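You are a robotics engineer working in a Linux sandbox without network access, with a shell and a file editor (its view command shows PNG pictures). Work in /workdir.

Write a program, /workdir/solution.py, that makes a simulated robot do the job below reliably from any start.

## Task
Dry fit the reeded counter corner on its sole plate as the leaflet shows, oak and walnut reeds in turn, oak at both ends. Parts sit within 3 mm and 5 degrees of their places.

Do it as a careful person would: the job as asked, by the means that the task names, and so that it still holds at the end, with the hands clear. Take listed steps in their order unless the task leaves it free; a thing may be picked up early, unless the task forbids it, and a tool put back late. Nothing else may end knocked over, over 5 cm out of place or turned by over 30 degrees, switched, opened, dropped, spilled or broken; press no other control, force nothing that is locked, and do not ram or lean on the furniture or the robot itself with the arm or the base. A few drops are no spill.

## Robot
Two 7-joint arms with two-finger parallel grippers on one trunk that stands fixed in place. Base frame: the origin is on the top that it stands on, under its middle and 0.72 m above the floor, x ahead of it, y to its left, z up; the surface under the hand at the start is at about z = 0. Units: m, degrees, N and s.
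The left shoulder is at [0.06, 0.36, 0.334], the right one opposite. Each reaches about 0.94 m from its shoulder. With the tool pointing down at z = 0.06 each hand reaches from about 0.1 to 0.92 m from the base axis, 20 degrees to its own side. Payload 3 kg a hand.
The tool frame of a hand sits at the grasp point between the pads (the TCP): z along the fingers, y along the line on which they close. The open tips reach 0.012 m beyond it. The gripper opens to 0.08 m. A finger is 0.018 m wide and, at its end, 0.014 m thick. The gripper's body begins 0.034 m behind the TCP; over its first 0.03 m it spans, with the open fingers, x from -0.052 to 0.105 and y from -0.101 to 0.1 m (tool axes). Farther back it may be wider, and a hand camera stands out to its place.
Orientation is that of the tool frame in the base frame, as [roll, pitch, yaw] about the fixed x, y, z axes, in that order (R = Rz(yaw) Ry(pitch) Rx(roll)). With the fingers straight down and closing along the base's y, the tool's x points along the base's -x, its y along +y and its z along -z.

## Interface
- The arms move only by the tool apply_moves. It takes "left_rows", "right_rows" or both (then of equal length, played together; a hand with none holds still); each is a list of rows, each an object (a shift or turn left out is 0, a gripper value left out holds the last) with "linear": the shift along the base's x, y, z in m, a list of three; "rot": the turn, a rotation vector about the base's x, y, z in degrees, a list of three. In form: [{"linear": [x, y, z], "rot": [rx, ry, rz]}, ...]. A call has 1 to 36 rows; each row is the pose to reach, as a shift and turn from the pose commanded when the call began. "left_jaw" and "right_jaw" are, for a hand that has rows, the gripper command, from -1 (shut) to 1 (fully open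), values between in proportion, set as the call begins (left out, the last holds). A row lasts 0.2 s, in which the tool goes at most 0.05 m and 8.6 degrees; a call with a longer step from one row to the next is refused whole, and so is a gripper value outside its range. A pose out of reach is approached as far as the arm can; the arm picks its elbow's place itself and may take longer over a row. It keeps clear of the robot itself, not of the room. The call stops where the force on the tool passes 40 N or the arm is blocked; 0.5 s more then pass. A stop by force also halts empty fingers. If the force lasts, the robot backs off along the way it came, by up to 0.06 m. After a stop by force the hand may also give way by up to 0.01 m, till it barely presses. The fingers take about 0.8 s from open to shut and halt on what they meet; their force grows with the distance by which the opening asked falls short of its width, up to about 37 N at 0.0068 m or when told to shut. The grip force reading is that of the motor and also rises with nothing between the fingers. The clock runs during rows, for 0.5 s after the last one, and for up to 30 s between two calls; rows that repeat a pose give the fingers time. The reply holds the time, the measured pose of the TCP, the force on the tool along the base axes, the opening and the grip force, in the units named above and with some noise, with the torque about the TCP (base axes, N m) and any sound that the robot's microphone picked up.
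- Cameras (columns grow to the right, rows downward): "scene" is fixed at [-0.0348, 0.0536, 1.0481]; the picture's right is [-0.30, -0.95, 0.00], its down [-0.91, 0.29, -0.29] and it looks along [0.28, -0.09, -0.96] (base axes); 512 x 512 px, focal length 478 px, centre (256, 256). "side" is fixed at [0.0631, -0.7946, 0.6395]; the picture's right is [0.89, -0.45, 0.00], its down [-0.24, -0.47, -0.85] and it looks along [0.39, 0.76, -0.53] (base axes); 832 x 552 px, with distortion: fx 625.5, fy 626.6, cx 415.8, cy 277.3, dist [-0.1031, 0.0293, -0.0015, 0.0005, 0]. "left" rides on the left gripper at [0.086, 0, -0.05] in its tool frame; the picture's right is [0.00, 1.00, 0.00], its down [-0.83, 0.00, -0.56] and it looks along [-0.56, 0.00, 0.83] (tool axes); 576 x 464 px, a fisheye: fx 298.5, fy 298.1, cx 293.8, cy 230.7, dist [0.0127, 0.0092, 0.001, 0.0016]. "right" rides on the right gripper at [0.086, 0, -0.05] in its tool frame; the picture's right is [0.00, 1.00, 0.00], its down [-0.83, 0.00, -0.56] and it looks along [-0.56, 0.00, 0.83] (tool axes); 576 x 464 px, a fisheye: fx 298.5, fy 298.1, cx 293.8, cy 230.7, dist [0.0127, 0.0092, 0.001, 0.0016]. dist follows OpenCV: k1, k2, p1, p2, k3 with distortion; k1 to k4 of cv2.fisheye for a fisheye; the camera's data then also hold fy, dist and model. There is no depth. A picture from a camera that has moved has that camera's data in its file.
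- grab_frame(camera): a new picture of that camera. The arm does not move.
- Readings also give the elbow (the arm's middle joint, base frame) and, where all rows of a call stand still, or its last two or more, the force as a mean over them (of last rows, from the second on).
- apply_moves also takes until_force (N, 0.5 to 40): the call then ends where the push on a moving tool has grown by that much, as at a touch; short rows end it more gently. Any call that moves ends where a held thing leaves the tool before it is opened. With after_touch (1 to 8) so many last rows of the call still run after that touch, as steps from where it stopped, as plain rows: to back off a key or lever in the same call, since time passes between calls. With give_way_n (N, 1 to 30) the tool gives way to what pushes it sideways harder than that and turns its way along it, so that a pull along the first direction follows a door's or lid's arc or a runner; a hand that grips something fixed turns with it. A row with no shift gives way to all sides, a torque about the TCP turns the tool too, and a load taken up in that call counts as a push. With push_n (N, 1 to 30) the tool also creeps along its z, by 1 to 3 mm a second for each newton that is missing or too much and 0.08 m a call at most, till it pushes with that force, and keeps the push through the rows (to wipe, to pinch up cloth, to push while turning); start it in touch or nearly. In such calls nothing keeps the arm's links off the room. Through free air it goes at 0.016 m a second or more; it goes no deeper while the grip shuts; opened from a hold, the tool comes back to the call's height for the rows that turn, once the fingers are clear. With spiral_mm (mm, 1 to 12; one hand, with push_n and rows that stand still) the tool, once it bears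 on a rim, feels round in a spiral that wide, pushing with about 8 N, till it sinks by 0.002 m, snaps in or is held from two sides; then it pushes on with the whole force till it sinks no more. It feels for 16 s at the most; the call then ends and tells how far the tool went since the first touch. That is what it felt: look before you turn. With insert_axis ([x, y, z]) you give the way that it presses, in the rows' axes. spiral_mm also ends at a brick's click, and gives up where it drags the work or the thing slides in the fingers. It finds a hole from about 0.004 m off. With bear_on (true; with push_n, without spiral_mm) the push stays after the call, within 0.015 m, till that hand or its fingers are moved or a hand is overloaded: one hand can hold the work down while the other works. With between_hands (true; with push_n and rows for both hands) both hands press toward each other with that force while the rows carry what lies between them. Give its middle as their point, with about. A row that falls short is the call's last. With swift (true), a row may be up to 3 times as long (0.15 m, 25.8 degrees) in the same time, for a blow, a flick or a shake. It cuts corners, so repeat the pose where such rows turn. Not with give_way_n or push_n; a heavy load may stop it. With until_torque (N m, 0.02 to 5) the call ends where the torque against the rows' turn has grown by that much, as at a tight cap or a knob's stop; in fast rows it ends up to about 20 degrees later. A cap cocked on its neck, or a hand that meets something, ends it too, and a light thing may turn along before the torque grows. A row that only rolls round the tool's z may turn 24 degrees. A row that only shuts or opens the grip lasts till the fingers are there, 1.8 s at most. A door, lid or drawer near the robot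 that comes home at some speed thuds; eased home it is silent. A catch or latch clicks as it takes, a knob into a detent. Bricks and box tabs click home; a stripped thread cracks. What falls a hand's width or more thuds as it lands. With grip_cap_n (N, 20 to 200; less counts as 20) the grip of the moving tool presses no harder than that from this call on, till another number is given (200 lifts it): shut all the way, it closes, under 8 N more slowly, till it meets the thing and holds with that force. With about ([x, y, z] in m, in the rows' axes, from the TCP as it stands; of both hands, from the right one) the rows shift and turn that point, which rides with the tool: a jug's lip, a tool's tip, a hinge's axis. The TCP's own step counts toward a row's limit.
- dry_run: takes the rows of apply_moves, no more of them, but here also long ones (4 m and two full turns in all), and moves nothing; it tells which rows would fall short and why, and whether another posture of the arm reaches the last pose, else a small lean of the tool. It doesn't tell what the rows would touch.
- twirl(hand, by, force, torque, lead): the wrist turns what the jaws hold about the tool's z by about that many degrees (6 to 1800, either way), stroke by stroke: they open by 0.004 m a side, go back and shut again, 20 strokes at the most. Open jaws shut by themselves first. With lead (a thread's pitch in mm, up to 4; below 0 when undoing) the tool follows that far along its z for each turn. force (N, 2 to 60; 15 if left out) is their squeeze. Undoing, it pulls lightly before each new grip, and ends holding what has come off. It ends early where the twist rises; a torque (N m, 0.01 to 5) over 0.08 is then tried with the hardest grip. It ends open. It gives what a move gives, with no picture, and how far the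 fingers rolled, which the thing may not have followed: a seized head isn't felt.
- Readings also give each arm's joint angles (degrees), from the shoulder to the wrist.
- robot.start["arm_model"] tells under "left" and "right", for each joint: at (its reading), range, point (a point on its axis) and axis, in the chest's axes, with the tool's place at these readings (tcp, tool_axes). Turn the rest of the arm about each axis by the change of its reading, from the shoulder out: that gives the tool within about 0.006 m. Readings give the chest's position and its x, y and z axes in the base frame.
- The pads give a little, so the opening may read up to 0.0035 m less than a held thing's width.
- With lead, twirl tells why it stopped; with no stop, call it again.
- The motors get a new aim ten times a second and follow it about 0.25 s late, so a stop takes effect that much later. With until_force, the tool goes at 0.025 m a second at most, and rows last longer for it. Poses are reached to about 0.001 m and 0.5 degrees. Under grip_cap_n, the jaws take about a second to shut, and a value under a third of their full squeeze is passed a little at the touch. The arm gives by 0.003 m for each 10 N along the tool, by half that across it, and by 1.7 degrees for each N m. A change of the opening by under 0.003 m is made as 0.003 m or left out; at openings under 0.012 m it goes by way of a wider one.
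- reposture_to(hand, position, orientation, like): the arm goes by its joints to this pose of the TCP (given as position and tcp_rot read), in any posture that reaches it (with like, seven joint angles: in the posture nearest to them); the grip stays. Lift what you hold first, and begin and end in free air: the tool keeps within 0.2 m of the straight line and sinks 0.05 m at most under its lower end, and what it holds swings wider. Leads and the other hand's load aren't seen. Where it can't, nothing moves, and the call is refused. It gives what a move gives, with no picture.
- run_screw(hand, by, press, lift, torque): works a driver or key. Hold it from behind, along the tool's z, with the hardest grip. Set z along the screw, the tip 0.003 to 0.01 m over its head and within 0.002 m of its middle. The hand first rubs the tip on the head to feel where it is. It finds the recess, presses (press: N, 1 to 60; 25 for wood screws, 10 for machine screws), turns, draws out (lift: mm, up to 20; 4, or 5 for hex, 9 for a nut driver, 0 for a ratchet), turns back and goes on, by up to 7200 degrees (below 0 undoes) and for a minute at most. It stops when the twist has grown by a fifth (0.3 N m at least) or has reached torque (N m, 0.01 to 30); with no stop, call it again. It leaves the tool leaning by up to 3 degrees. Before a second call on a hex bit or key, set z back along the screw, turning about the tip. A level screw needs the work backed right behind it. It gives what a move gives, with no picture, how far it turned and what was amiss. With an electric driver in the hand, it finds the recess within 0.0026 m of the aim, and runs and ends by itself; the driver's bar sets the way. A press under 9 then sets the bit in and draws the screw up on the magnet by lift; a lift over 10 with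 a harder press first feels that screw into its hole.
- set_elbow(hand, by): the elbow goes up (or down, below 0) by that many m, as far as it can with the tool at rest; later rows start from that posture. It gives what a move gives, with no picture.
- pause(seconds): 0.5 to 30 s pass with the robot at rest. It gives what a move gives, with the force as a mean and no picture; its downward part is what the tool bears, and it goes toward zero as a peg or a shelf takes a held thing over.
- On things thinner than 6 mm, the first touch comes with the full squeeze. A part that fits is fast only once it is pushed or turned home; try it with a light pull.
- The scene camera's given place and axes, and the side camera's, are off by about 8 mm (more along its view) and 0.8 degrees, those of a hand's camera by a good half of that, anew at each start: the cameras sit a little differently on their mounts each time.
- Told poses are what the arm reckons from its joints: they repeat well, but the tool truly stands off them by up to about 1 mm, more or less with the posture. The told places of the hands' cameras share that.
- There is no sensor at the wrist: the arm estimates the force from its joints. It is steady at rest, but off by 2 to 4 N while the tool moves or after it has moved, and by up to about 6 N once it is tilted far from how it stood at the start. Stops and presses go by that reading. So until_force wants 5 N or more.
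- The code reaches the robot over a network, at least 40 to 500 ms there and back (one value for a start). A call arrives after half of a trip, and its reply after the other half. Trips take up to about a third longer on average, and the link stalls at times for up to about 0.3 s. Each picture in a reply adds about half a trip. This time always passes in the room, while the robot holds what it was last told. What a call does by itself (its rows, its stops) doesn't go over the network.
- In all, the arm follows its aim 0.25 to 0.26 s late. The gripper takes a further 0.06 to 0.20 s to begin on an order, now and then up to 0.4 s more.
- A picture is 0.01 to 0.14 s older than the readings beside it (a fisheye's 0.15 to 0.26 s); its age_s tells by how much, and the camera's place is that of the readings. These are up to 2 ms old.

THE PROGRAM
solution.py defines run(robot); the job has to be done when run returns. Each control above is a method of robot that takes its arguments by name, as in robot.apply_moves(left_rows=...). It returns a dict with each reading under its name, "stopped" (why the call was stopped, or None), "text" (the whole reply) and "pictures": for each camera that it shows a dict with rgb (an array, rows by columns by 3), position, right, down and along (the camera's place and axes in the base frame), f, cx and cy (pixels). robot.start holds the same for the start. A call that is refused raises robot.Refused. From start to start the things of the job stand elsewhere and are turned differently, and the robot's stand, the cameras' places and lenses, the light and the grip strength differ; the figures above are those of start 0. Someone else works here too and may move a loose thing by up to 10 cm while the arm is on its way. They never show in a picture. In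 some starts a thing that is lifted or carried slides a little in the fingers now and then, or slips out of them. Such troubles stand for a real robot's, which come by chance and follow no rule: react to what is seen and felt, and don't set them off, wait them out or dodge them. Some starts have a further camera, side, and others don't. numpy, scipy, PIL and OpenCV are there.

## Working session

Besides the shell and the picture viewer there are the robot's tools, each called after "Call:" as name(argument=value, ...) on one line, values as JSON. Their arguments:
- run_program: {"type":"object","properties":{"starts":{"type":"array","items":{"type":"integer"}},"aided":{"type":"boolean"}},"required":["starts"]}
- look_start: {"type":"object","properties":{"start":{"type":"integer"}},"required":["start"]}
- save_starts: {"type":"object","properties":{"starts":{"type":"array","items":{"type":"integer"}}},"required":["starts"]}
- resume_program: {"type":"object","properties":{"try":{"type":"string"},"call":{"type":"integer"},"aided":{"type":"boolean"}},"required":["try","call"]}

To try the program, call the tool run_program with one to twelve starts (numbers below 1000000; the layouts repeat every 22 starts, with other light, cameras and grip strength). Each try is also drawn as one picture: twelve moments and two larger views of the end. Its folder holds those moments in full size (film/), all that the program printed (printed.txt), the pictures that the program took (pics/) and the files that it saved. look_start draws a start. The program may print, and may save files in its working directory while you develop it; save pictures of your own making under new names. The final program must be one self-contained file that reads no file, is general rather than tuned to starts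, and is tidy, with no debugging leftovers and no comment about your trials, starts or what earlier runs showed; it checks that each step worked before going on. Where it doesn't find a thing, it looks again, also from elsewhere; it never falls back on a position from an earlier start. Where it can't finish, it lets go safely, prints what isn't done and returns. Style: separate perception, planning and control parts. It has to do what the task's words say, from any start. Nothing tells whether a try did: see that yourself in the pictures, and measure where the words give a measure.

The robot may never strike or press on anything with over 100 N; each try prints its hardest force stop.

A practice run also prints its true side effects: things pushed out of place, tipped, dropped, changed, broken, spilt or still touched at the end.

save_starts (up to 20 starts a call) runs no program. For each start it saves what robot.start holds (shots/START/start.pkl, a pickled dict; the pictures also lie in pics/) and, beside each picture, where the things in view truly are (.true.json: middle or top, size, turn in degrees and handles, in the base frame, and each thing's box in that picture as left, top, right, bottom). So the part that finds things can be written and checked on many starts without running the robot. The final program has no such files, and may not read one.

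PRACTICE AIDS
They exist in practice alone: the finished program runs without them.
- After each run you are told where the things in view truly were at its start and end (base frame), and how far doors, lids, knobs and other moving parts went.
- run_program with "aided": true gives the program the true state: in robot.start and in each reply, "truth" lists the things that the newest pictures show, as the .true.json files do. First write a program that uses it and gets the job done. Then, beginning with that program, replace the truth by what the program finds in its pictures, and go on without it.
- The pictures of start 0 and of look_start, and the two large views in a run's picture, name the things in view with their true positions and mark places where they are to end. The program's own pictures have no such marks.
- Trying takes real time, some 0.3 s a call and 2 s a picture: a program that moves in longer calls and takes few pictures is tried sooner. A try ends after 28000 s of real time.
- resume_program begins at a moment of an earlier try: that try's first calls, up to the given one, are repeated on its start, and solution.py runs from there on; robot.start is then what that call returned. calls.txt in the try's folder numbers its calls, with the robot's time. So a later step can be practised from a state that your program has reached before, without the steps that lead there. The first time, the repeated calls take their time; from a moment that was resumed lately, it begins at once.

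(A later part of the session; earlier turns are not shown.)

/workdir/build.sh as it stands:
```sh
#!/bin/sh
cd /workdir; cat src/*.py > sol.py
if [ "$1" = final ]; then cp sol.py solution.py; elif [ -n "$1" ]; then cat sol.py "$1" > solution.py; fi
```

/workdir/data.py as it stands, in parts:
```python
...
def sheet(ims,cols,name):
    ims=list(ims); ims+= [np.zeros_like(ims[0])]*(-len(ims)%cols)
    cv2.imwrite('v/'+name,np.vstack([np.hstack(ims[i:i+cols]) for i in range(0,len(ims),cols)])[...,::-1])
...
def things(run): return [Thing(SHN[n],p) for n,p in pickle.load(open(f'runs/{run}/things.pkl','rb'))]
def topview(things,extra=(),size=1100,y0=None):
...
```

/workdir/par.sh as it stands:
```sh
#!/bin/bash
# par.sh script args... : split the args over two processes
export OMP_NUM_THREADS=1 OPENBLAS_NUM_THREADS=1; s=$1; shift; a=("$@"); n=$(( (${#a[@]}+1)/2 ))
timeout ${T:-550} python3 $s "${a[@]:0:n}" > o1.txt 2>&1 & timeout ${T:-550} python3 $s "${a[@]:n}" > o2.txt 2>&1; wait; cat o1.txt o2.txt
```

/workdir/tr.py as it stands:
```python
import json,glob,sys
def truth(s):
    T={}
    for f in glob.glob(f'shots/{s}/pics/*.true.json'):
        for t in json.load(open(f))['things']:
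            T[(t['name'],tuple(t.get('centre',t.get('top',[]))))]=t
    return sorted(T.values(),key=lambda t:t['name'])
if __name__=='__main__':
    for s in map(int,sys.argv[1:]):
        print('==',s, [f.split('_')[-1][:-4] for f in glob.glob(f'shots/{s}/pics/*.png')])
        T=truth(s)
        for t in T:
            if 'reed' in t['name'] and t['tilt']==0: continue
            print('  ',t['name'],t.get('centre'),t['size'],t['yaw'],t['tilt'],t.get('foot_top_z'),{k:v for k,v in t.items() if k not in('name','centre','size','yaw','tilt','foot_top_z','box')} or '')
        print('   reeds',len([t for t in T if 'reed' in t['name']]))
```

```bash
cd /workdir && cat src/60_control.py src/70_job.py
```

```text
# =============================================================================
# Control
# =============================================================================

class Mishap(Exception):
    """A step did not go as planned. `place` is where things may no longer be as they were."""

    def __init__(self, text, place=None):
        super().__init__(text)
        self.place = place


class Arm:
    """One arm with its gripper and camera. Tool poses are given in the frame that the camera's data use."""

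    ROW_TIME, MOST_ROWS = 0.2, 36

    def __init__(self, robot, readings, hand):
        self.robot, self.readings, self.hand = robot, readings, hand
        self.model = ArmModel(robot.start, hand)
        self.lens = None
        self.bias = np.zeros(3)
        self.offset = EYE
        self.barred = []
        self.load = None

    def _call(self, control, **arguments):
        self.readings.update(control(**arguments))
        if self.load and self.opening < 5 * MM:
            lost, self.load = self.load.at(self.tool @ self.load.pose), None
            raise Mishap(f"the {lost.shape.name} slipped out of the {self.hand} hand", lost.middle)

    def _read(self, name):
        return np.array(self.readings[f"{self.hand}_{name}"])

    @property
    def joints(self):
        return np.radians(self._read("joint angles"))

    @property
    def tool(self):
        rotation = Rotation.from_euler("xyz", self._read("tcp_rot"), degrees=True).as_matrix()
        return pose(self._read("position") + self.bias, rotation)

    @property
    def opening(self):
        return float(self._read("grip_width"))

    @property
    def force(self):
        return self._read("ft_force")

    def links(self, farthest=7):
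        """Cubes about the links, for masking them out of pictures."""
        keep = self.model.ball_links <= farthest
        return Boxes.around(self.model.balls(self.joints)[keep], 0.85 * self.model.ball_radii[keep])

    def swing(self, joints):
        """Go to a posture by the joints. Tells whether the robot found a way to it."""
        tool = self.model.forward(joints)
        angles = Rotation.from_matrix(tool[:3, :3]).as_euler("xyz", degrees=True)
        try:
            self._call(self.robot.reposture_to, hand=self.hand, position=(tool[:3, 3] - self.bias).tolist(),
                       orientation=angles.tolist(), like=np.degrees(joints).tolist())
        except self.robot.Refused:
            return False
        if self.readings["stopped"] or length(self.tool[:3, 3] - tool[:3, 3]) > 15 * MM:
            raise Mishap(f"the {self.hand} arm was held up on its way")
        return self.is_at(joints)

    def is_at(self, joints):
        return np.abs(self.joints - joints).max() < 0.5 and length((self.tool - self.model.forward(joints))[:3, 3]) < 0.02

    def _rows(self, legs):
        """Rows along straight legs, each given as its end pose and its speed."""
        start = here = self.tool
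        rows = []
        for end, speed in legs:
            step = difference(here, end)
            count = max(1, int(np.ceil(max(length(step[:3]) / (speed * self.ROW_TIME), length(step[3:]) / 0.1))))
            rows += [difference(start, between(here, end, (k + 1) / count)) for k in range(count)]
            here = end
        return rows

    def glide(self, *legs, opening=None, wait=0, **options):
        """Set the jaws, wait so many rows, then move in straight lines. Tells whether the move was stopped."""
        rows = [np.zeros(6)] * wait + self._rows(legs)
        rows = [rows[k] for k in np.linspace(len(rows) - 1, 0, min(len(rows), self.MOST_ROWS - 1)).astype(int)[::-1]]
        options[f"{self.hand}_rows"] = [{"linear": row[:3].tolist(), "rot": np.degrees(row[3:]).tolist()}
                                        for row in rows + rows[-1:]]
        if opening is not None:
            options[f"{self.hand}_jaw"] = float(np.clip(2 * opening / JAW_OPEN - 1, -1, 1))
        self._call(self.robot.apply_moves, **options)
        return bool(self.readings["stopped"])

    def reach(self, *legs, slack=3 * MM, **options):
        """Glide, and insist on getting there."""
        stopped = self.glide(*legs, **options)
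        miss = difference(self.tool, legs[-1][0])
        if length(miss[:3]) > slack or length(miss[3:]) > 10 * slack:
            raise Mishap(f"the {self.hand} hand did not get where it was sent", self.tool[:3, 3] if stopped else None)

    def set_jaws(self, opening):
        self.glide(opening=opening, wait=3 + int(abs(opening - self.opening) / JAW_OPEN * 5))

    def rise(self):
        """Go straight up till the hand and its load clear what stands on the bench."""
        carried = PALM + fingers(JAW_OPEN) + (self.load.boxes if self.load else Boxes())
        height = TRAVEL_HEIGHT - carried.placed(self.tool).lowest().min()
        if height > 8 * MM:
            self.reach((raised(self.tool, min(height, 24 * MM)), 0.06), (raised(self.tool, height), 0.15), slack=10 * MM)

    def look(self, other):
        """Let the arm come to rest and take a picture."""
        self._call(self.robot.pause, seconds=0.5)
        picture = self.robot.grab_frame(camera=self.hand)["pictures"][self.hand]
        self.lens = self.lens or Lens(picture)
        view = View(picture, self.lens, self.opening, self.links(5) + other.links() + CAMERA_POST)
        self.bias = view.tool[:3, 3] - self._read("position")
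        return view


class Rig:
    """Both arms. One works at a time while the other rests, leaning back."""

    def __init__(self, robot, room):
        self.robot, self.room = robot, room
        readings = dict(robot.start)
        self.arms = {hand: Arm(robot, readings, hand) for hand in HANDS}
        self.rng = np.random.default_rng(0)

    def other(self, arm):
        return self.arms[HANDS[arm.hand == "left"]]

    def space(self, arm, obstacles, other_resting=True):
        other = self.other(arm)
        joints = REST if other_resting else other.joints
        return Space(arm.model, arm.joints, obstacles, other.model.balls(joints), other.model.ball_radii, arm.barred)

    def swing(self, arm, joints):
        for attempt in range(4):
            space = self.space(arm, self.room.obstacles(), other_resting=False)
            route = space.route(joints, arm.load, self.rng, direct=attempt != 1)
            if route and all(arm.swing(posture) for posture in route):
                return
        arm.barred.append(arm.model.forward(joints))
        raise Mishap(f"the {arm.hand} arm finds no way")

    def rest(self, arm):
        if not arm.is_at(REST):
            self.swing(arm, REST)

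    def travel(self, arm, joints):
        self.rest(self.other(arm))
        self.swing(arm, joints)

    def look(self, arm):
        return arm.look(self.other(arm))


class Scout:
    """Takes the cameras round and keeps the model of the room up to date."""

    # For the left hand: the x and y to look at, the azimuth and the distance. The right hand mirrors it.
    TOUR = ((0.4, 0.51, -30, 0.55), (0.36, 0.47, -100, 0.45), (0.42, 0.47, 10, 0.45), (0.27, 0.47, 130, 0.45),
            (0.3, 0.15, -120, 0.45), (0.42, 0.15, -10, 0.45))
    # Changes of azimuth, distance and slope to fall back on where an arm can't take the view asked for.
    VARIANTS = sorted(itertools.product((0, 15, -15, 30, -30), (0, 0.06, 0.12), (26, 8, 42)),
                      key=lambda variant: abs(variant[0]) / 20 + variant[1] / 0.05 + abs(variant[2] - 26) / 12)

    def __init__(self, rig, room):
        self.rig, self.room = rig, room
        self.tours = 0

    def _view(self, arm, target, azimuth, distance):
        """A list with a view of a spot on the bench; empty where the arm can't get one."""
        for swivel, farther, slope in self.VARIANTS:
            tool = viewpoint(np.r_[target[:2], 0.0], azimuth + swivel, distance + farther, slope)
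            reach = self.rig.space(arm, self.room.obstacles()).stand(tool, arm.load)
            if reach:
                try:
                    self.rig.travel(arm, reach.joints)
                except Mishap:
                    continue
                return [self.rig.look(arm)]
        return []

    def _tour(self):
        """Views of the whole bench; each tour takes them from elsewhere than the one before."""
        views, swivel = [], (0, 45, -45)[self.tours % 3]
        self.tours += 1
        for arm, (x, y, azimuth, distance) in itertools.product(self.rig.arms.values(), self.TOUR):
            views += self._view(arm, (x, arm.model.side * y), arm.model.side * azimuth + swivel, distance)
        return views

    def _calibrate(self, views):
        """Find the sole plate and, on it, how each camera sits. Returns the further views taken, or None."""
        plate = Search(views, []).rough_plate((0.05, 0.7, -0.6, 0.6))
        if plate is None:
            return None
        fits, more = {}, []
        for arm in reversed(self.rig.arms.values()):
            for azimuths in ((-90, -10, 70), (-130, -50, 30, 110)):
                for azimuth in azimuths:
                    more += self._view(arm, plate.middle, arm.model.side * azimuth, 0.29)
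                fit = calibrate([view for view in views + more if view.lens is arm.lens], plate, Boxes())
                if fit.holds(0.8):
                    fits[arm] = fit.pose
                    break
            else:
                return None
        plate.pose = between(*fits.values(), 0.5)
        for arm, seen in fits.items():
            arm.offset = seen @ inverse(plate.pose)
        self.room.things.append(plate)
        return more

    def _recount(self, views, region):
        """Strike out the loose things that the views belie, then look for whatever is lacking."""
        room = self.room
        for thing in room.loose():
            if is_gone(views, thing, room.others(thing)):
                room.things.remove(thing)
        for part in map(room.seated, room.next_slots()):
            if room.lacking(part.shape) and is_there(views, part, room.things):
                room.things.append(part)
        search = Search(views, room.things)
        for awkward, shape in itertools.product((False, True), STOCK):
            if room.lacking(shape) and (shape in LOOSE or not awkward):
                for thing in search.find(shape, room.lacking(shape), region, awkward):
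                    room.admit(thing)

    def survey(self):
        """Look over the whole bench."""
        views = self._tour()
        if not self.room.of(PLATE):
            more = self._calibrate(views)
            if more is None:
                return
            views += more
        self._recount(views, self.room.bench())
        self.room.surveyed = True

    def look_around(self, place):
        """Look over the part of the bench about a place."""
        arms = sorted(self.rig.arms.values(), key=lambda arm: abs(length(place[:2] - arm.model.shoulder[:2]) - 0.48))
        views = []
        for arm, azimuth in itertools.product(arms, (-110, 0, 110, 180)):
            if len(views) < 4:
                views += self._view(arm, place, azimuth, 0.36)
        x0, x1, y0, y1 = self.room.bench()
        self._recount(views, (max(x0, place[0] - 0.25), min(x1, place[0] + 0.25),
                              max(y0, place[1] - 0.25), min(y1, place[1] + 0.25)))


class Fitter:
    """Carries out moves, and checks each stage by sight or by touch."""

    def __init__(self, rig, room):
        self.rig, self.room = rig, room

    def _spot(self, views, thing):
        """Bring a thing's pose up to date from views of the hand that is about to take it."""
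        fit = examine(views, thing, self.room.others(thing), 6 * MM if len(views) == 1 else 3 * MM)
        if not fit.holds(0.55):
            self.room.things.remove(thing)
            raise Mishap(f"the {thing.shape.name} is not where it was", thing.middle)
        thing.pose = fit.pose

    def _approach(self, arm, move):
        """Bring the jaws to just above a thing. Returns the grip's tool pose, or None if the plan no longer fits."""
        thing, grip, planned = move.thing, move.grip, move.thing.pose
        hand = (PALM + fingers(grip.opening)).placed(grip.tool)
        standoff = 12 * MM + max(fingers(0.0).placed(grip.tool).landing(thing.boxes, grip.opening / 2),
                                 hand.landing(self.room.without(thing).obstacles(), 6 * MM))
        self.rig.travel(arm, move.reach.joints)
        views = []
        for _ in range(2):
            views.append(self.rig.look(arm))
            self._spot(views, thing)
            tool = thing.pose @ inverse(planned) @ grip.tool
            change = difference(grip.tool, tool)
            if length(change[:3]) > 5 * MM or length(change[3:]) > np.radians(5):
                return None
            arm.reach((raised(tool, standoff), 0.12), opening=grip.opening)
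        return tool

    def fetch(self, arm, move):
        """Take a thing and lift it. Tells whether that was done; if not, the thing's pose has been corrected."""
        tool = self._approach(arm, move)
        if tool is None:
            return False
        arm.barred.append(tool)
        arm.reach((tool, 0.025), until_force=9)
        arm.set_jaws(0.0)
        self.room.things.remove(move.thing)
        if not -4.5 * MM < arm.opening - move.grip.width < 2.5 * MM:
            arm.set_jaws(move.grip.opening)
            raise Mishap(f"the jaws missed the {move.thing.shape.name}", move.thing.middle)
        arm.barred.pop()
        arm.load = move.grip.load
        arm.rise()
        return True

    def drag(self, arm, move):
        """Press on a thing with the fingertips and slide it along the bench."""
        tool = self._approach(arm, move)
        if tool is None:
            return
        arm.barred.append(tool)
        arm.glide((raised(tool, 3 * MM), 0.025), (raised(tool, -3 * MM), 0.01), until_force=6)
        arm.glide((raised(arm.tool, -1.5 * MM), 0.02), (raised(move.slide @ arm.tool, -1.5 * MM), 0.025), until_force=25)
        move.thing.pose = move.slide @ move.thing.pose
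        arm.rise()
        self._spot([self.rig.look(arm)], move.thing)

    def _sight_guide(self, arm, view, slot):
        """Note how far off this hand's camera shows the arc that guides a part to its slot, if it shows it."""
        guide = self.room.of(slot.guide)[0]
        sunk = [thing for thing in self.room.things if thing.slot and thing.shape in (STUD,) + REEDS and slot.guide is RIB]
        offset = guide_offset(view, guide, boxes_of(self.room.others(guide, *sunk)) + arm.load.boxes.placed(view.tool))
        if offset is not None:
            arm.offset = offset

    def _aim(self, arm, goal):
        """Look at the load and at its goal from close above. Returns the goal's pose as this camera sees it."""
        entry = goal.slot.entry if goal.slot else 20 * MM
        above = raised(goal.pose @ inverse(arm.load.pose), entry + 20 * MM)
        arm.reach((above, 0.12))
        if goal.slot and goal.shape in ARCS:
            arm.glide((pose(-0.12 * goal.pose[:3, 0]) @ above, 0.12))
        view = self.rig.look(arm)
        fit = fit_load(view, arm.load)
        if fit.holds(0.55):
            arm.load = arm.load.at(fit.pose)
        elif goal.slot:
            raise Mishap(f"the {goal.shape.name} can't be made out in the hand")
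        if not goal.slot:
            return goal.pose
        self._sight_guide(arm, view, goal.slot)
        return arm.offset @ goal.pose

    def _short(self, arm, placing, tool):
        """How far above a tool pose the hand has to stop."""
        return shortfall(tool, arm.load, arm.opening, placing.opening, 1 * MM, self.room.obstacles())

    def _insert(self, arm, placing, target):
        """Push the load into its slot. Tells whether it went in as far as the hand can follow."""
        slot, tool = placing.goal.slot, target @ inverse(arm.load.pose)
        short = self._short(arm, placing, placing.goal.pose @ inverse(arm.load.pose))
        if short > slot.drop + 2 * MM:
            raise Mishap(f"the {slot.shape.name} sits badly in the hand")
        arm.reach((raised(tool, slot.entry + 14 * MM), 0.08), (raised(tool, slot.entry + 4 * MM), 0.03))
        end = max(short, -1.5 * MM)
        arm.glide((raised(tool, slot.entry - 4 * MM), 0.01), (raised(tool, end), 0.025), until_force=14)
        if arm.tool[2, 3] - tool[2, 3] < max(short, 0.0) + 2.5 * MM:
            return True
        arm.glide((raised(tool, slot.entry + 20 * MM), 0.04))
        return False

    def _set_down(self, arm, placing, target):
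        """Lower the load till it stands on the bench, or the hand can go no deeper."""
        tool = target @ inverse(arm.load.pose)
        end = max(self._short(arm, placing, tool), -3 * MM)
        arm.glide((raised(tool, 30 * MM), 0.025), (raised(tool, 4 * MM), 0.025), (raised(tool, end), 0.008), until_force=7)
        return True

    def _sink(self, arm, opening):
        """Feel whether a reed that was let go has sunk into the plate; if not, push it on by its tip."""
        for _ in range(3):
            low = arm.tool
            arm.glide((raised(low, 6 * MM), 0.03))
            arm.set_jaws(0.0)
            if arm.opening < 5 * MM:
                return
            arm.glide((low, 0.01), until_force=12)
            arm.set_jaws(opening)

    def deliver(self, arm, placing):
        """Bring the load to its goal and let go. Tells whether that was done; if not, the load has shifted."""
        goal, planned = placing.goal, arm.load.pose
        self.rig.travel(arm, placing.reach.joints)
        for _ in range(3):
            target = self._aim(arm, goal)
            if length(difference(planned, arm.load.pose)[3:]) > np.radians(7):
                return False
            if (self._insert if goal.slot else self._set_down)(arm, placing, target):
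                break
        else:
            raise Mishap(f"the {goal.shape.name} does not go in", goal.middle)
        arm.load = None
        arm.set_jaws(placing.opening)
        self.room.things.append(goal)
        if goal.slot and goal.shape in REEDS:
            self._sink(arm, placing.opening)
        arm.rise()
        self._check(arm, goal)
        return True

    def _check(self, arm, part):
        """See that a part is where it was put."""
        view = self.rig.look(arm)
        if not part.slot:
            self._spot([view], part)
        elif not is_seated(view, replace(part, pose=arm.offset @ part.pose), boxes_of(self.room.others(part))):
            self.room.things.remove(part)
            raise Mishap(f"the {part.shape.name} does not seem to sit right", part.middle)

    def let_down(self, arm):
        """For want of a plan, lower the load where it is till it touches, and let go. Returns the place."""
        lowest = (hand_with(arm.load).placed(arm.tool)).lowest().min()
        arm.glide((raised(arm.tool, -lowest), 0.025), until_force=7)
        arm.load = None
        arm.set_jaws(min(JAW_OPEN, arm.opening + 12 * MM))
        arm.rise()
        return arm.tool[:3, 3]


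# =============================================================================
# The job
# =============================================================================

class Job:
    """Works through the leaflet's steps and picks up again after mishaps."""

    # The effort, in steps, that may be spent on one part, and what a survey counts for.
    PATIENCE, SURVEY_EFFORT = 40, 6

    def __init__(self, robot):
        self.robot, self.room = robot, Room()
        self.rig = Rig(robot, self.room)
        self.scout, self.fitter = Scout(self.rig, self.room), Fitter(self.rig, self.room)
        self.planner = Planner(self.room, lambda hand, obstacles: self.rig.space(self.rig.arms[hand], obstacles))
        self.arm = self.rig.arms["left"]
        self.effort = self.detours = self.setbacks = self.written_off = 0
        self.doubt = None

    def _forgive(self):
        """Let the hands try again where they have failed."""
        for arm in self.rig.arms.values():
            arm.barred.clear()

    def _survey(self):
        """Look over the bench; parts that this brings no trace of are not sought again before they are due."""
        missing = self.room.missing()
        self.effort += self.SURVEY_EFFORT
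        self._forgive()
        self.scout.survey()
        if self.room.surveyed and self.room.missing() >= missing:
            self.written_off = self.room.missing()

    def _deliver(self, placing):
        if self.fitter.deliver(self.arm, placing):
            self.detours, self.setbacks = self.detours + 1, 0

    def _unload(self, to_slot):
        """Find a place for a load whose plan has failed."""
        arm = self.arm
        placing = self.setbacks < 6 and self.planner.placing(arm.hand, arm.load, arm.opening, to_slot)
        if placing:
            self._deliver(placing)
        else:
            self.doubt, self.setbacks = self.fitter.let_down(arm), 0

    def _carry_out(self, move):
        self.arm = self.rig.arms[move.hand]
        if move.placing is None:
            self.detours += 1
            self.fitter.drag(self.arm, move)
        elif self.fitter.fetch(self.arm, move):
            self.setbacks = 0
            self._deliver(move.placing)

    def _step(self):
        """Do what is most pressing."""
        self.arm.rise()
        if self.arm.load:
            self._unload(to_slot=self.setbacks < 2)
        elif self.doubt is not None:
            place, self.doubt = self.doubt, None
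            self.scout.look_around(place)
        else:
            move = self.room.missing() <= self.written_off and self.planner.next_move(self.arm.hand, self.detours)
            self._carry_out(move) if move else self._survey()

    def _attempt(self, action, *arguments):
        """Do something; after a mishap, note where to look again."""
        try:
            action(*arguments)
        except (Mishap, self.robot.Refused) as mishap:
            print(f"Setback: {mishap}.")
            self.setbacks += 1
            if getattr(mishap, "place", None) is not None:
                self.doubt = mishap.place

    def work(self):
        for arm in self.rig.arms.values():
            self._attempt(arm.glide, (raised(arm.tool, max(0.0, 0.38 - arm.tool[2, 3])), 0.2))
        fewest = len(SLOTS)
        while self.room.open_slots() and self.effort < self.PATIENCE:
            self.effort += 1
            self._attempt(self._step)
            if len(self.room.open_slots()) < fewest:
                fewest, self.effort, self.detours = len(self.room.open_slots()), 0, 0
                self.written_off = min(self.written_off, self.room.missing())
                self._forgive()

    def withdraw(self):
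        """Set down what is still held and take the hands clear."""
        for _ in range(8):
            self._attempt(self.arm.rise)
            if self.arm.load:
                self._attempt(self._unload, False)
        for arm in self.rig.arms.values():
            self._attempt(self.rig.rest, arm)

    def report(self):
        undone = [slot.shape.name for slot in self.room.open_slots()]
        print("Not fitted: " + ", ".join(undone) + "." if undone else "The corner is dry fitted.")


def run(robot):
    job = Job(robot)
    try:
        job.work()
    finally:
        job.withdraw()
        job.report()
```

```bash
cd /workdir && cat hook_dev.py t13.py st.py mkpre.py; ls pre runs
```

```text
# ---- development hook ----
import pickle as _pk, time as _tm, os as _os, traceback as _tb, sys as _sys
np.set_printoptions(suppress=True, precision=2, linewidth=200)
_RESUME = None
_STOP = None
_PRELOAD = False
#CONFIG
_N = [0]; _RAW = []; _T0 = _tm.time(); _J = []
_LOG = open('log.txt', 'w')
def _log(*a):
    print('[%d %ds]' % (_N[0], _tm.time() - _T0), *a, file=_LOG, flush=True)
def _mm(frame): 
    t = untwist(frame); return np.r_[t[:3] * 1e3, np.degrees(t[3:])]
def _dd(a, b, mid=None):
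    t = difference(a, b)
    if mid is not None: t[:3] = carry(b @ inverse(a), mid) - mid
    return np.r_[t[:3] * 1e3, np.degrees(t[3:])]
_SH = {s.name: s for s in list(STOCK) + [PLATE]}
def _dump_things(ts): return [(t.shape.name, t.pose, SLOTS.index(t.slot) if t.slot else None) for t in ts]
def _load_things(ts): return [Thing(_SH[n], p, SLOTS[k] if k is not None else None) for n, p, k in ts]
class _Robot:
    def __init__(s, r):
        s.r = r; s.Refused = r.Refused; s.start = dict(r.start)
    def __getattr__(s, name):
        f = getattr(s.r, name)
        def g(**k):
            _N[0] += 1
            try: out = f(**k)
            except s.Refused as e:
                _log('REFUSED', name, str(e)[:200]); raise
            if name == 'apply_moves':
                h = 'left' if 'left_rows' in k else 'right'
                if out['stopped'] or 'until_force' in k or 'push_n' in k or 'short' in out['text']:
                    _log('   move', h, 'F', np.array(out[h + '_ft_force']), 'w %.1f' % (out[h + '_grip_width'] * 1e3), 'z %.1f' % (out[h + '_position'][2] * 1e3), 'stop:', out['stopped'], out['text'][:260] if 'short' in out['text'] else '')
            elif out.get('stopped'): _log('   ', name, 'stop:', out['stopped'])
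            if name == 'grab_frame': s.last = out['pictures'][k['camera']]; s.truth = out.get('truth')
            return out
        return g
def _wrap(owner, name, after):
    f = getattr(owner, name) if not isinstance(owner, dict) else owner[name]
    def g(*a, **k):
        t = _tm.time(); out = f(*a, **k); after(out, _tm.time() - t, *a, **k); return out
    if isinstance(owner, dict): owner[name] = g
    else: setattr(owner, name, g)
def _saw(view, dt, rig, arm):
    tag = _sys._getframe(2).f_code.co_name; view.no = len(_RAW); _RAW.append(1)
    _pk.dump(dict(tag=tag, call=_N[0], hand=arm.hand, rgb=rig.robot.last, opening=arm.opening, robot=(view.robot.frames, view.robot.halves), error=arm.lens.error, bench=arm.lens.bench_colour,
                  things=_dump_things(rig.room.things), load=_dump_things([arm.load] if arm.load else []), truth=rig.robot.truth), open('view%03d.pkl' % view.no, 'wb'))
_wrap(Rig, 'look', _saw)
_wrap(Planner, 'next_move', lambda m, dt, *a: _log('PLAN %.0fs' % dt, m and '%s %s %s -> %s cost %.1f/%.1f/%.1f lean %d open %d' % (m.hand, m.thing.shape.name, m.thing.middle * 1e3, 'drag' if not m.placing else 'slot%d' % SLOTS.index(m.placing.goal.slot) if m.placing.goal.slot else m.placing.goal.middle * 1e3, m.grip.cost, m.reach.cost, m.placing.cost if m.placing else 0, lean_of(m.grip.tool), m.grip.opening * 1e3)))
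_wrap(globals(), 'fit_load', lambda f, dt, v, l: _log('  load v%d' % v.no, _mm(f.pose @ inverse(l.pose)), 'sup %.2f n %d' % (f.support, f.count)))
_wrap(globals(), 'guide_offset', lambda o, dt, v, g, b: _log('  guide', None if o is None else _dd(g.pose, o @ g.pose, g.middle)))
_wrap(globals(), 'examine', lambda f, dt, vs, t, *a: _sys._getframe(2).f_code.co_name in ('_spot', 'is_there') and _log('  ', _sys._getframe(2).f_code.co_name, t.shape.name, 'v%d' % vs[-1].no, _dd(t.pose, f.pose, t.middle), 'sup %.2f n %d' % (f.support, f.count)))
_wrap(globals(), 'is_seated', lambda f, dt, v, p, b: _log('  seat v%d' % v.no, f))
_wrap(Arm, 'set_jaws', lambda f, dt, a, o: _sys._getframe(2).f_code.co_name == '_sink' and a.opening > .005 and _log('  SINK', a.opening))
_wrap(Scout, '_recount', lambda o, dt, s, *a: _log('RECOUNT %.0fs lacking' % dt, {k.name: s.room.lacking(k) for k in STOCK if s.room.lacking(k)}))
_sw = Arm.swing; _SWINGS = open('swings.pkl', 'wb')
def _sw2(arm, joints):
    e = dict(call=_N[0] + 1, hand=arm.hand, start=arm.joints, goal=joints, other=_J[0].rig.other(arm).joints, ok=False, load=bool(arm.load))
    try:
        e['ok'] = _sw(arm, joints); return e['ok']
    finally:
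        if not e['ok']: _log('  SWING failed', np.degrees(joints).round(), np.degrees(arm.joints).round())
        e['end'] = arm.joints; _pk.dump(e, _SWINGS); _SWINGS.flush()
Arm.swing = _sw2
_mi = Mishap.__init__
def _mi2(s, *a): _mi(s, *a); _log('MISHAP', *a)
Mishap.__init__ = _mi2
_st = Job._step
def _st2(job):
    a = job.rig.arms
    _pk.dump(dict(things=_dump_things(job.room.things), surveyed=job.room.surveyed, tours=job.scout.tours, hand=job.arm.hand, doubt=job.doubt, start={k: v for k, v in job.robot.start.items() if k != 'pictures'},
                  arms={h: (x.lens and {k: v for k, v in x.lens.__dict__.items() if k != 'coarse_rays'}, x.bias, _dump_things([x.load] if x.load else [])) for h, x in a.items()}, offsets={h: x.offset for h, x in a.items()}, readings={k: v for k, v in job.arm.readings.items() if k != 'pictures'}), open('state%d.pkl' % _N[0], 'wb'))
    if _STOP and _STOP(job): job.effort = 999; return
    return _st(job)
Job._step = _st2
def run(robot):
    robot = _Robot(robot)
    if _RESUME:
        d = _pk.load(open('/workdir/runs/%s/state%d.pkl' % _RESUME, 'rb')); _N[0] = _RESUME[1]
        robot.start = {**d['start'], **d['readings'], 'arm_model': d['start']['arm_model']}
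    job = Job(robot); _J.append(job)
    if _PRELOAD:
        import glob
        for f in sorted(glob.glob('/workdir/pre/*.pkl')):
            d = _pk.load(open(f, 'rb'))
            if np.allclose(d['key'], robot.start['pictures']['scene']['position']): _log('preloaded', f); break
        else: d = None
    if _RESUME or _PRELOAD and d:
        job.room.things[:] = _load_things(d['things']); job.room.surveyed = d['surveyed']; job.scout.tours = d['tours']; job.arm = job.rig.arms[d['hand']]; job.doubt = d.get('doubt')
        for h, (lens, bias, load) in d['arms'].items():
            x = job.rig.arms[h]; x.lens = Lens.__new__(Lens); x.lens.__dict__.update(lens); x.lens.coarse_rays = x.lens.rays(np.stack(np.meshgrid(*[np.arange(0, n, 2) for n in x.lens.size]), -1)); x.offset = d.get('offsets', {}).get(h, EYE); x.bias = bias; x.load = first(_load_things(load))
    if _RESUME:
        _g = Arm.glide; _c = [2]
        def _skip(s, *a, **k):
            if _c[0] > 0: _c[0] -= 1; return False
            return _g(s, *a, **k)
        Arm.glide = _skip
    try:
        job.work(); job.withdraw(); job.report()
    except Exception:
        _log(_tb.format_exc()); print(_tb.format_exc()[-600:])
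    import resource; _log('END open', len(job.room.open_slots()), 'rss', resource.getrusage(0).ru_maxrss // 1024)
from data import *
def setup(run,T=None):
    d=pickle.load(open(f'runs/{run}/views.pkl','rb')); room=Room(T or things(run),True)
    class R: start=d['start']
    rig=Rig(R,room)
    for h,a in rig.arms.items(): a.readings[f'{h}_joint angles']=np.degrees(REST)
    return room,rig,Planner(room,lambda h,o:rig.space(rig.arms[h],o))
def simulate(room,P,name,skip=REEDS):
    busy='left'; print(name,end=': '); T0=time.time(); det=0
    for n in range(34):
        if not room.open_slots(): break
        t0=time.time(); m=P.next_move(busy,det)
        if not m or det>7: print('STUCK '+room.next_slots()[0].shape.name,end=''); break
        room.things.remove(m.thing); busy=m.hand
        goal=m.placing.goal if m.placing else m.thing.at(m.slide@m.thing.pose); room.things.append(goal); det=0 if goal.slot else det+1
        tot=m.grip.cost+m.reach.cost+(m.placing.cost if m.placing else 0); dt=time.time()-t0
        if tot>1.2 or dt>4 or not goal.slot:
            print('%s%s:%s %.1f/%.1f/%.1f%s%s%s | '%('' if goal.slot else 'PARK ' if m.placing else 'DRAG ',m.thing.shape.name[:4],busy[0],m.grip.cost,m.reach.cost,m.placing.cost if m.placing else 0,' lean%d'%lean_of(m.grip.tool) if lean_of(m.grip.tool)>3 else '',' %.0fs'%dt if dt>4 else '','' if goal.slot else goal.middle.round(2)),end='',flush=True)
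    print('%.0fs'%(time.time()-T0),flush=True)
if __name__=='__main__':
  for run in sys.argv[1:] or RUNS:
    room,rig,P=setup(run); simulate(room,P,run)
from data import *
import sol
_SH = {s.name: s for s in list(STOCK) + [PLATE]}
def lt(ts): return [Thing(_SH[n], p, SLOTS[k] if k is not None else None) for n, p, k in ts]
def state(run, call):
    d=pickle.load(open(f'runs/{run}/state{call}.pkl','rb'))
    class R:
        start={**d['start'], **d['readings'], 'arm_model': d['start']['arm_model']}
        Refused=KeyError
        reposture_to=apply_moves=pause=None
    job=Job(R); job.room.things[:]=lt(d['things']); job.room.surveyed=d['surveyed']; job.arm=job.rig.arms[d['hand']]
    for h,(lens,bias,load) in d['arms'].items():
        x=job.rig.arms[h]; x.lens=Lens.__new__(Lens); x.lens.__dict__.update(lens or {}); x.bias=bias; x.load=first(lt(load))
    return job
_L={}
def view(run,no):
    e=pickle.load(open(f'runs/{run}/view{no:03d}.pkl','rb'))
    L=_L.setdefault((run,e['hand']),Lens(e['rgb'])); L.bench_colour=e['bench']
    last=sorted(glob.glob(f'runs/{run}/state*.pkl'),key=lambda f:int(f.split('state')[-1][:-4]))[-1]
    lens=pickle.load(open(last,'rb'))['arms'][e['hand']][0]
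    L.error=lens['error'] if lens else e['error']
    v=View(e['rgb'],L,e['opening'],Boxes(*e['robot'])[8:]); v.tag=e['tag']; v.hand=e['hand']; v.things=lt(e['things']); v.load=first(lt(e['load'])); v.truth=e['truth']; v.call=e['call']; v.no=no; v.opening=e['opening']
    return v
def swings(run):
    out=[]; f=open(f'runs/{run}/swings.pkl','rb')
    while True:
        try: out.append(pickle.load(f))
        except EOFError: return out
# mkpre.py RUN... : keep the state right after the survey, for runs that skip it
import sys,glob,pickle,json,os
os.makedirs('pre',exist_ok=True)
for run in sys.argv[1:]:
    for f in sorted(glob.glob(f'runs/{run}/state*.pkl'),key=lambda f:int(f.split('state')[-1][:-4])):
        d=pickle.load(open(f,'rb'))
        if d['surveyed']:
            d['key']=json.load(open(sorted(glob.glob(f'runs/{run}/pics/*scene.json'))[0]))['position']
            pickle.dump(d,open('pre/%s.pkl'%run.split('start')[1],'wb')); print(run,f,d['key']); break
pre:
0.pkl
1.pkl
14.pkl
3.pkl

runs:
003_start21
004_start21
005_start21
006_start21
007_start0
007_start1
007_start19
008_start11
008_start12
008_start14
008_start18
008_start20
008_start5
008_start7
008_start8
009_start3
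010_start3
011_start0
011_start1
011_start14
011_start3
012_start14
```

```bash
cd /workdir && ./build.sh && T=560 ./par.sh t13.py 007_start19 008_start11 008_start12 008_start18 007_start1 008_start20
```

```text
007_start19: PARK stud:l 1.7/0.0/1.2 lean14 5s[ 0.4  -0.11  0.05] | DRAG stud:r 0.0/1.6/0.0 lean14 24s[ 0.44 -0.62  0.01] | stud:r 4.0/0.0/0.8 lean45 | STUCK stud51s
008_start11: PARK top :r 7.4/0.0/0.0[0.3  0.31 0.01] | PARK dowe:r 0.0/0.1/0.0[ 0.58 -0.19  0.01] | stud:r 1.7/0.3/0.0 lean15 | oak :l 0.0/0.0/1.6 | dowe:l 1.9/0.0/0.5 lean15 5s | 16s
008_start12: PARK top :r 3.3/0.0/0.0[0.24 0.26 0.01] | PARK dowe:r 0.0/0.0/0.0 9s[ 0.44 -0.08  0.01] | stud:l 1.3/0.0/0.0 lean30 6s | stud:r 1.3/0.0/0.9 lean29 6s | stud:l 0.0/0.0/0.0 5s | stud:r 0.0/0.0/0.0 6s | top :r 0.0/0.0/0.0 5s | oak :r 0.0/0.0/0.5 7s | oak :r 0.0/0.0/0.5 6s | oak :r 0.0/0.0/0.5 6s | oak :l 0.0/0.0/0.5 6s | oak :l 0.0/0.9/0.5 7s | waln:r 0.0/0.0/0.5 7s | waln:r 0.0/0.0/0.5 6s | waln:r 0.0/0.0/0.7 7s | waln:l 0.0/0.0/0.5 7s | dowe:l 0.0/0.0/0.8 7s | dowe:l 0.0/2.1/0.3 29s | dowe:l 10.5/0.0/0.0 lean30 100s | STUCK cap245s
008_start18: DRAG cap:l 0.0/0.0/0.0 11s[ 0.27 -0.31  0.01] | PARK dowe:l 0.6/0.0/0.0[0.4  0.08 0.01] | stud:l 3.8/0.0/0.0 | 19s
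007_start1: stud:r 1.5/0.0/0.0 | PARK stud:l 4.3/0.0/0.1 lean29[0.4  0.18 0.05] | stud:r 1.5/0.0/1.8 | PARK cap:l 1.9/0.0/0.0 4s[ 0.2  -0.06  0.01] | top :l 4.0/0.0/0.9 lean29 | oak :l 0.0/0.8/1.6 | oak :l 1.9/0.0/1.7 lean15 | PARK oak :l 0.0/0.0/0.0 6s[0.4  0.18 0.05] | PARK oak :l 0.0/0.0/0.0[0.4  0.18 0.05] | waln:r 1.9/0.0/0.5 lean14 4s | waln:r 1.9/0.0/0.5 lean14 | waln:l 1.9/0.0/0.9 lean15 | PARK waln:l 0.0/0.0/0.0[0.4  0.18 0.05] | dowe:r 1.6/0.0/0.0 | dowe:r 8.1/0.0/0.3 52s | 92s
008_start20: PARK dowe:l 1.9/0.0/0.0 lean14 13s[0.42 0.25 0.01] | PARK dowe:l 0.0/0.0/0.3[0.2  0.03 0.01] | stud:r 1.9/0.0/1.3 lean14 | PARK stud:r 0.0/0.0/0.0[ 0.42 -0.21  0.05] | top :l 0.2/1.4/0.4 | dowe:l 0.0/0.1/0.3 11s | PARK dowe:r 1.8/0.0/0.0 6s[0.2  0.07 0.01] | dowe:l 0.0/1.7/0.3 6s | cap:r 7.1/1.3/0.0 lean30 8s | 61s
```

```bash
cd /workdir && cat data.py t15.py; ls shots/12 shots/12/pics; python3 tr.py 12; python3 tr.py 19
```

```text
import pickle,time,glob,sys,numpy as np,cv2
from sol import *
import sol
np.set_printoptions(suppress=True,linewidth=200,precision=3)
def load(path):
    d=pickle.load(open(path if path.endswith('.pkl') else f'runs/{path}/views.pkl','rb')); L={}; V=[]
    for e in d['raw']:
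        L.setdefault(e['hand'],Lens(e['rgb']))
        v=View(e['rgb'],L[e['hand']],e['opening'],Boxes(*e['robot'])[8:]); v.tag=e['tag']; v.hand=e['hand']; V.append(v)
    return V,d
COL={'stud':(0,255,0),'dowel':(255,0,255),'oak reed':(255,255,0),'walnut reed':(255,0,0)}
def draw(v,things,scale=1,gain=None,hide=True):
    gain=gain or 110/np.median(v.image)
    im=cv2.resize(np.clip(v.image*min(gain,2.5),0,255).astype(np.uint8),None,fx=scale,fy=scale,interpolation=cv2.INTER_CUBIC)
    for t in things:
        for p in v.project(visible_edges(v,t,boxes_of([o for o in things if o is not t and hide]))[1]): cv2.circle(im,tuple(((p+.5)*scale-.5).round().astype(int)),0,COL.get(t.shape.name,(0,255,255)))
    return im
def sheet(ims,cols,name):
    ims=list(ims); ims+= [np.zeros_like(ims[0])]*(-len(ims)%cols)
    cv2.imwrite('v/'+name,np.vstack([np.hstack(ims[i:i+cols]) for i in range(0,len(ims),cols)])[...,::-1])
from tr import truth as _truth
SH={'curved top rib':RIB,'curved oak cap':CAP,'oak reed':OAK_REED,'walnut reed':WALNUT_REED,'plywood stud':STUD,'beech dowel':DOWEL}
def truth(st):
    out=[]
    for t in _truth(st%22):
        sh=SH[t['name']]; c=np.array(t['centre'])
        if sh in ARCS: T=pose(c*(1,1,0))@turn('z',t['yaw']-90)@shift(-.1442)
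        elif t['tilt']<45: T=pose(c)@turn('z',t['yaw'])
        else: T=pose(c)
        th=Thing(sh,T); th.tilt=t['tilt']; th.yaw=t['yaw']; out.append(th)
    return out
RUNS=sorted(p.split('/')[1] for p in glob.glob('runs/00[78]_*/views.pkl'))
def stno(run): return int(run.split('start')[1])
def calibrated(run):
    V,d=load(run); import os
    f=f'runs/{run}/cal.pkl'
    if not os.path.exists(f):
        plate=Search(V[:12],[]).rough_plate((0.05,.7,-.6,.6))
        for h in HANDS: fit=calibrate([v for v in V if v.hand==h],plate,Boxes()); print(run,h,'%.2f'%fit.support,plate.at(fit.pose).middle*1e3,round(heading(fit.pose),2))
        pickle.dump(({v.hand:v.lens.error for v in V},fit.pose),open(f,'wb'))
    e,P=pickle.load(open(f,'rb'))
    for v in V: v.lens.error=e[v.hand]
    return V,Thing(PLATE,P)
SHN={s.name:s for s in (PLATE,RIB,CAP,STUD,OAK_REED,WALNUT_REED,DOWEL,RACK,CARTON,LEAFLET)}
def things(run): return [Thing(SHN[n],p) for n,p in pickle.load(open(f'runs/{run}/things.pkl','rb'))]
def topview(things,extra=(),size=1100,y0=None):
    im=np.full((int(size*.72),size,3),235,np.uint8); y0=[t for t in things if t.shape is PLATE][0].middle[1]; k=size/1.3
    def px(p): return np.c_[(y0+.65-p[:,1])*k,(.8-p[:,0])*k].astype(np.int32)
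    C={'stud':(0,150,0),'dowel':(255,0,255),'oak reed':(200,160,0),'walnut reed':(120,0,0),'cap':(180,100,0),'top rib':(0,0,255)}
    for B,c in [(t.boxes,C.get(t.shape.name,(90,90,90))) for t in things]+[(CAMERA_POST,(0,0,0))]+[(e,(255,0,0)) for e in extra]:
        for q in B.corners(): cv2.polylines(im,[cv2.convexHull(px(q))],True,c,1,cv2.LINE_AA)
    for s in (1,-1): cv2.circle(im,tuple(px(np.array([[.06,.36*s]]))[0]),int(.068*k),(0,0,0))
    return im
from t13 import *
def why(run,shape,near,due=True,n=60):
    room,rig,P=setup(run); th=min(room.of(shape),key=lambda t:length(t.middle[:2]-near)); R=room.when_due(shape) if due else room
    print(run,shape.name,th.middle); G=list(clear_grips(R,th,9)); print(' clear',len(G),sorted({round(g.cost,1) for g in G}))
    for h in HANDS:
        sp=rig.space(rig.arms[h],R.without(th).obstacles()); m=sp.model; rows=[]
        for g in G:
            for tr in rising_tracks(m,tuple(g.tool.round(5).flat),round(rise_for(g.tool,g.load),3),7.0):
                L=m.ball_links; ro,ar=sp._ball_gaps(m.balls(tr)[:,L>1],m.ball_radii[L>1]); ro=ro[:,L[L>1]<7]
                rows.append((round(g.cost,1),round(posture_cost(m,tr).max(),1),int(ro.min()*1e3),int(L[L>1][ro.min(0).argmin()]),int(ar.min()*1e3),int(L[L>1][ar.min(0).argmin()])))
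        rows=[tuple(map(float,r)) for r in rows]
        for c in sorted({r[0] for r in rows})[:7]:
            rr=[r for r in rows if r[0]==c]; print('  ',h,len(rr),'cheapest',min(rr,key=lambda r:r[1]),'clearest',max(rr,key=lambda r:min(r[2],r[4])))
if __name__=='__main__':
    why('008_start11',DOWEL,(.135,-.21)); why('008_start12',DOWEL,(.18,-.378)); why('007_start19',CAP,(0,0)); why('008_start12',RIB,(0,0)); why('007_start1',RIB,(0,0))
shots/12:
pics
start.pkl

shots/12/pics:
000_left.json
000_left.png
000_left.true.json
000_right.json
000_right.png
000_right.true.json
000_scene.json
000_scene.png
000_scene.true.json
000_side.json
000_side.png
000_side.true.json
== 12 ['scene', 'left', 'right', 'side']
   beech dowel [0.182, -0.38, 0.014] [0.012, 0.012, 0.028] -122.0 0 [0.0, 0.028] 
   curved oak cap [0.119, -0.041, 0.011] [0.273, 0.098, 0.022] -88.0 0 [0.0, 0.022] 
   curved top rib [0.23, 0.339, 0.009] [0.273, 0.098, 0.018] -80.0 0 [0.0, 0.018] 
   plywood stud [0.352, -0.021, 0.009] [0.04, 0.018, 0.102] 134.0 90 [0.0, 0.018] 
   plywood stud [0.489, -0.417, 0.051] [0.04, 0.018, 0.102] 61.0 0 [0.0, 0.102] 
   plywood stud [0.259, -0.292, 0.051] [0.04, 0.018, 0.102] -142.0 0 [0.0, 0.102] 
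   plywood stud [0.36, -0.535, 0.02] [0.04, 0.018, 0.102] 4.0 90 [0.0, 0.04] 
   reeds 9
== 19 ['scene', 'left', 'right', 'side']
   beech dowel [0.482, -0.086, 0.014] [0.012, 0.012, 0.028] 73.0 0 [0.0, 0.028] 
   curved oak cap [0.209, -0.541, 0.011] [0.273, 0.098, 0.022] -169.0 0 [0.0, 0.022] 
   curved top rib [0.156, 0.16, 0.009] [0.273, 0.098, 0.018] 160.0 0 [0.0, 0.018] 
   plywood stud [0.431, -0.034, 0.009] [0.04, 0.018, 0.102] -100.0 90 [0.0, 0.018] 
   plywood stud [0.35, -0.315, 0.02] [0.04, 0.018, 0.102] 33.0 90 [0.0, 0.04] 
   plywood stud [0.245, -0.288, 0.051] [0.04, 0.018, 0.102] 164.0 0 [0.0, 0.102] 
   plywood stud [0.552, -0.629, 0.009] [0.04, 0.018, 0.102] 4.0 90 [0.0, 0.018] 
   reeds 9
```

```bash
cd /workdir && python3 -c "
from data import *
ims=[topview(things(r),size=800) for r in ('008_start12','007_start19')]
from PIL import Image
sc=[cv2.resize(np.array(Image.open(f'shots/{s}/pics/000_scene.png').convert('RGB')),(800,576)) for s in (12,19)]
sheet(ims+sc,2,'a.png')"
```

```text
(no output)
```

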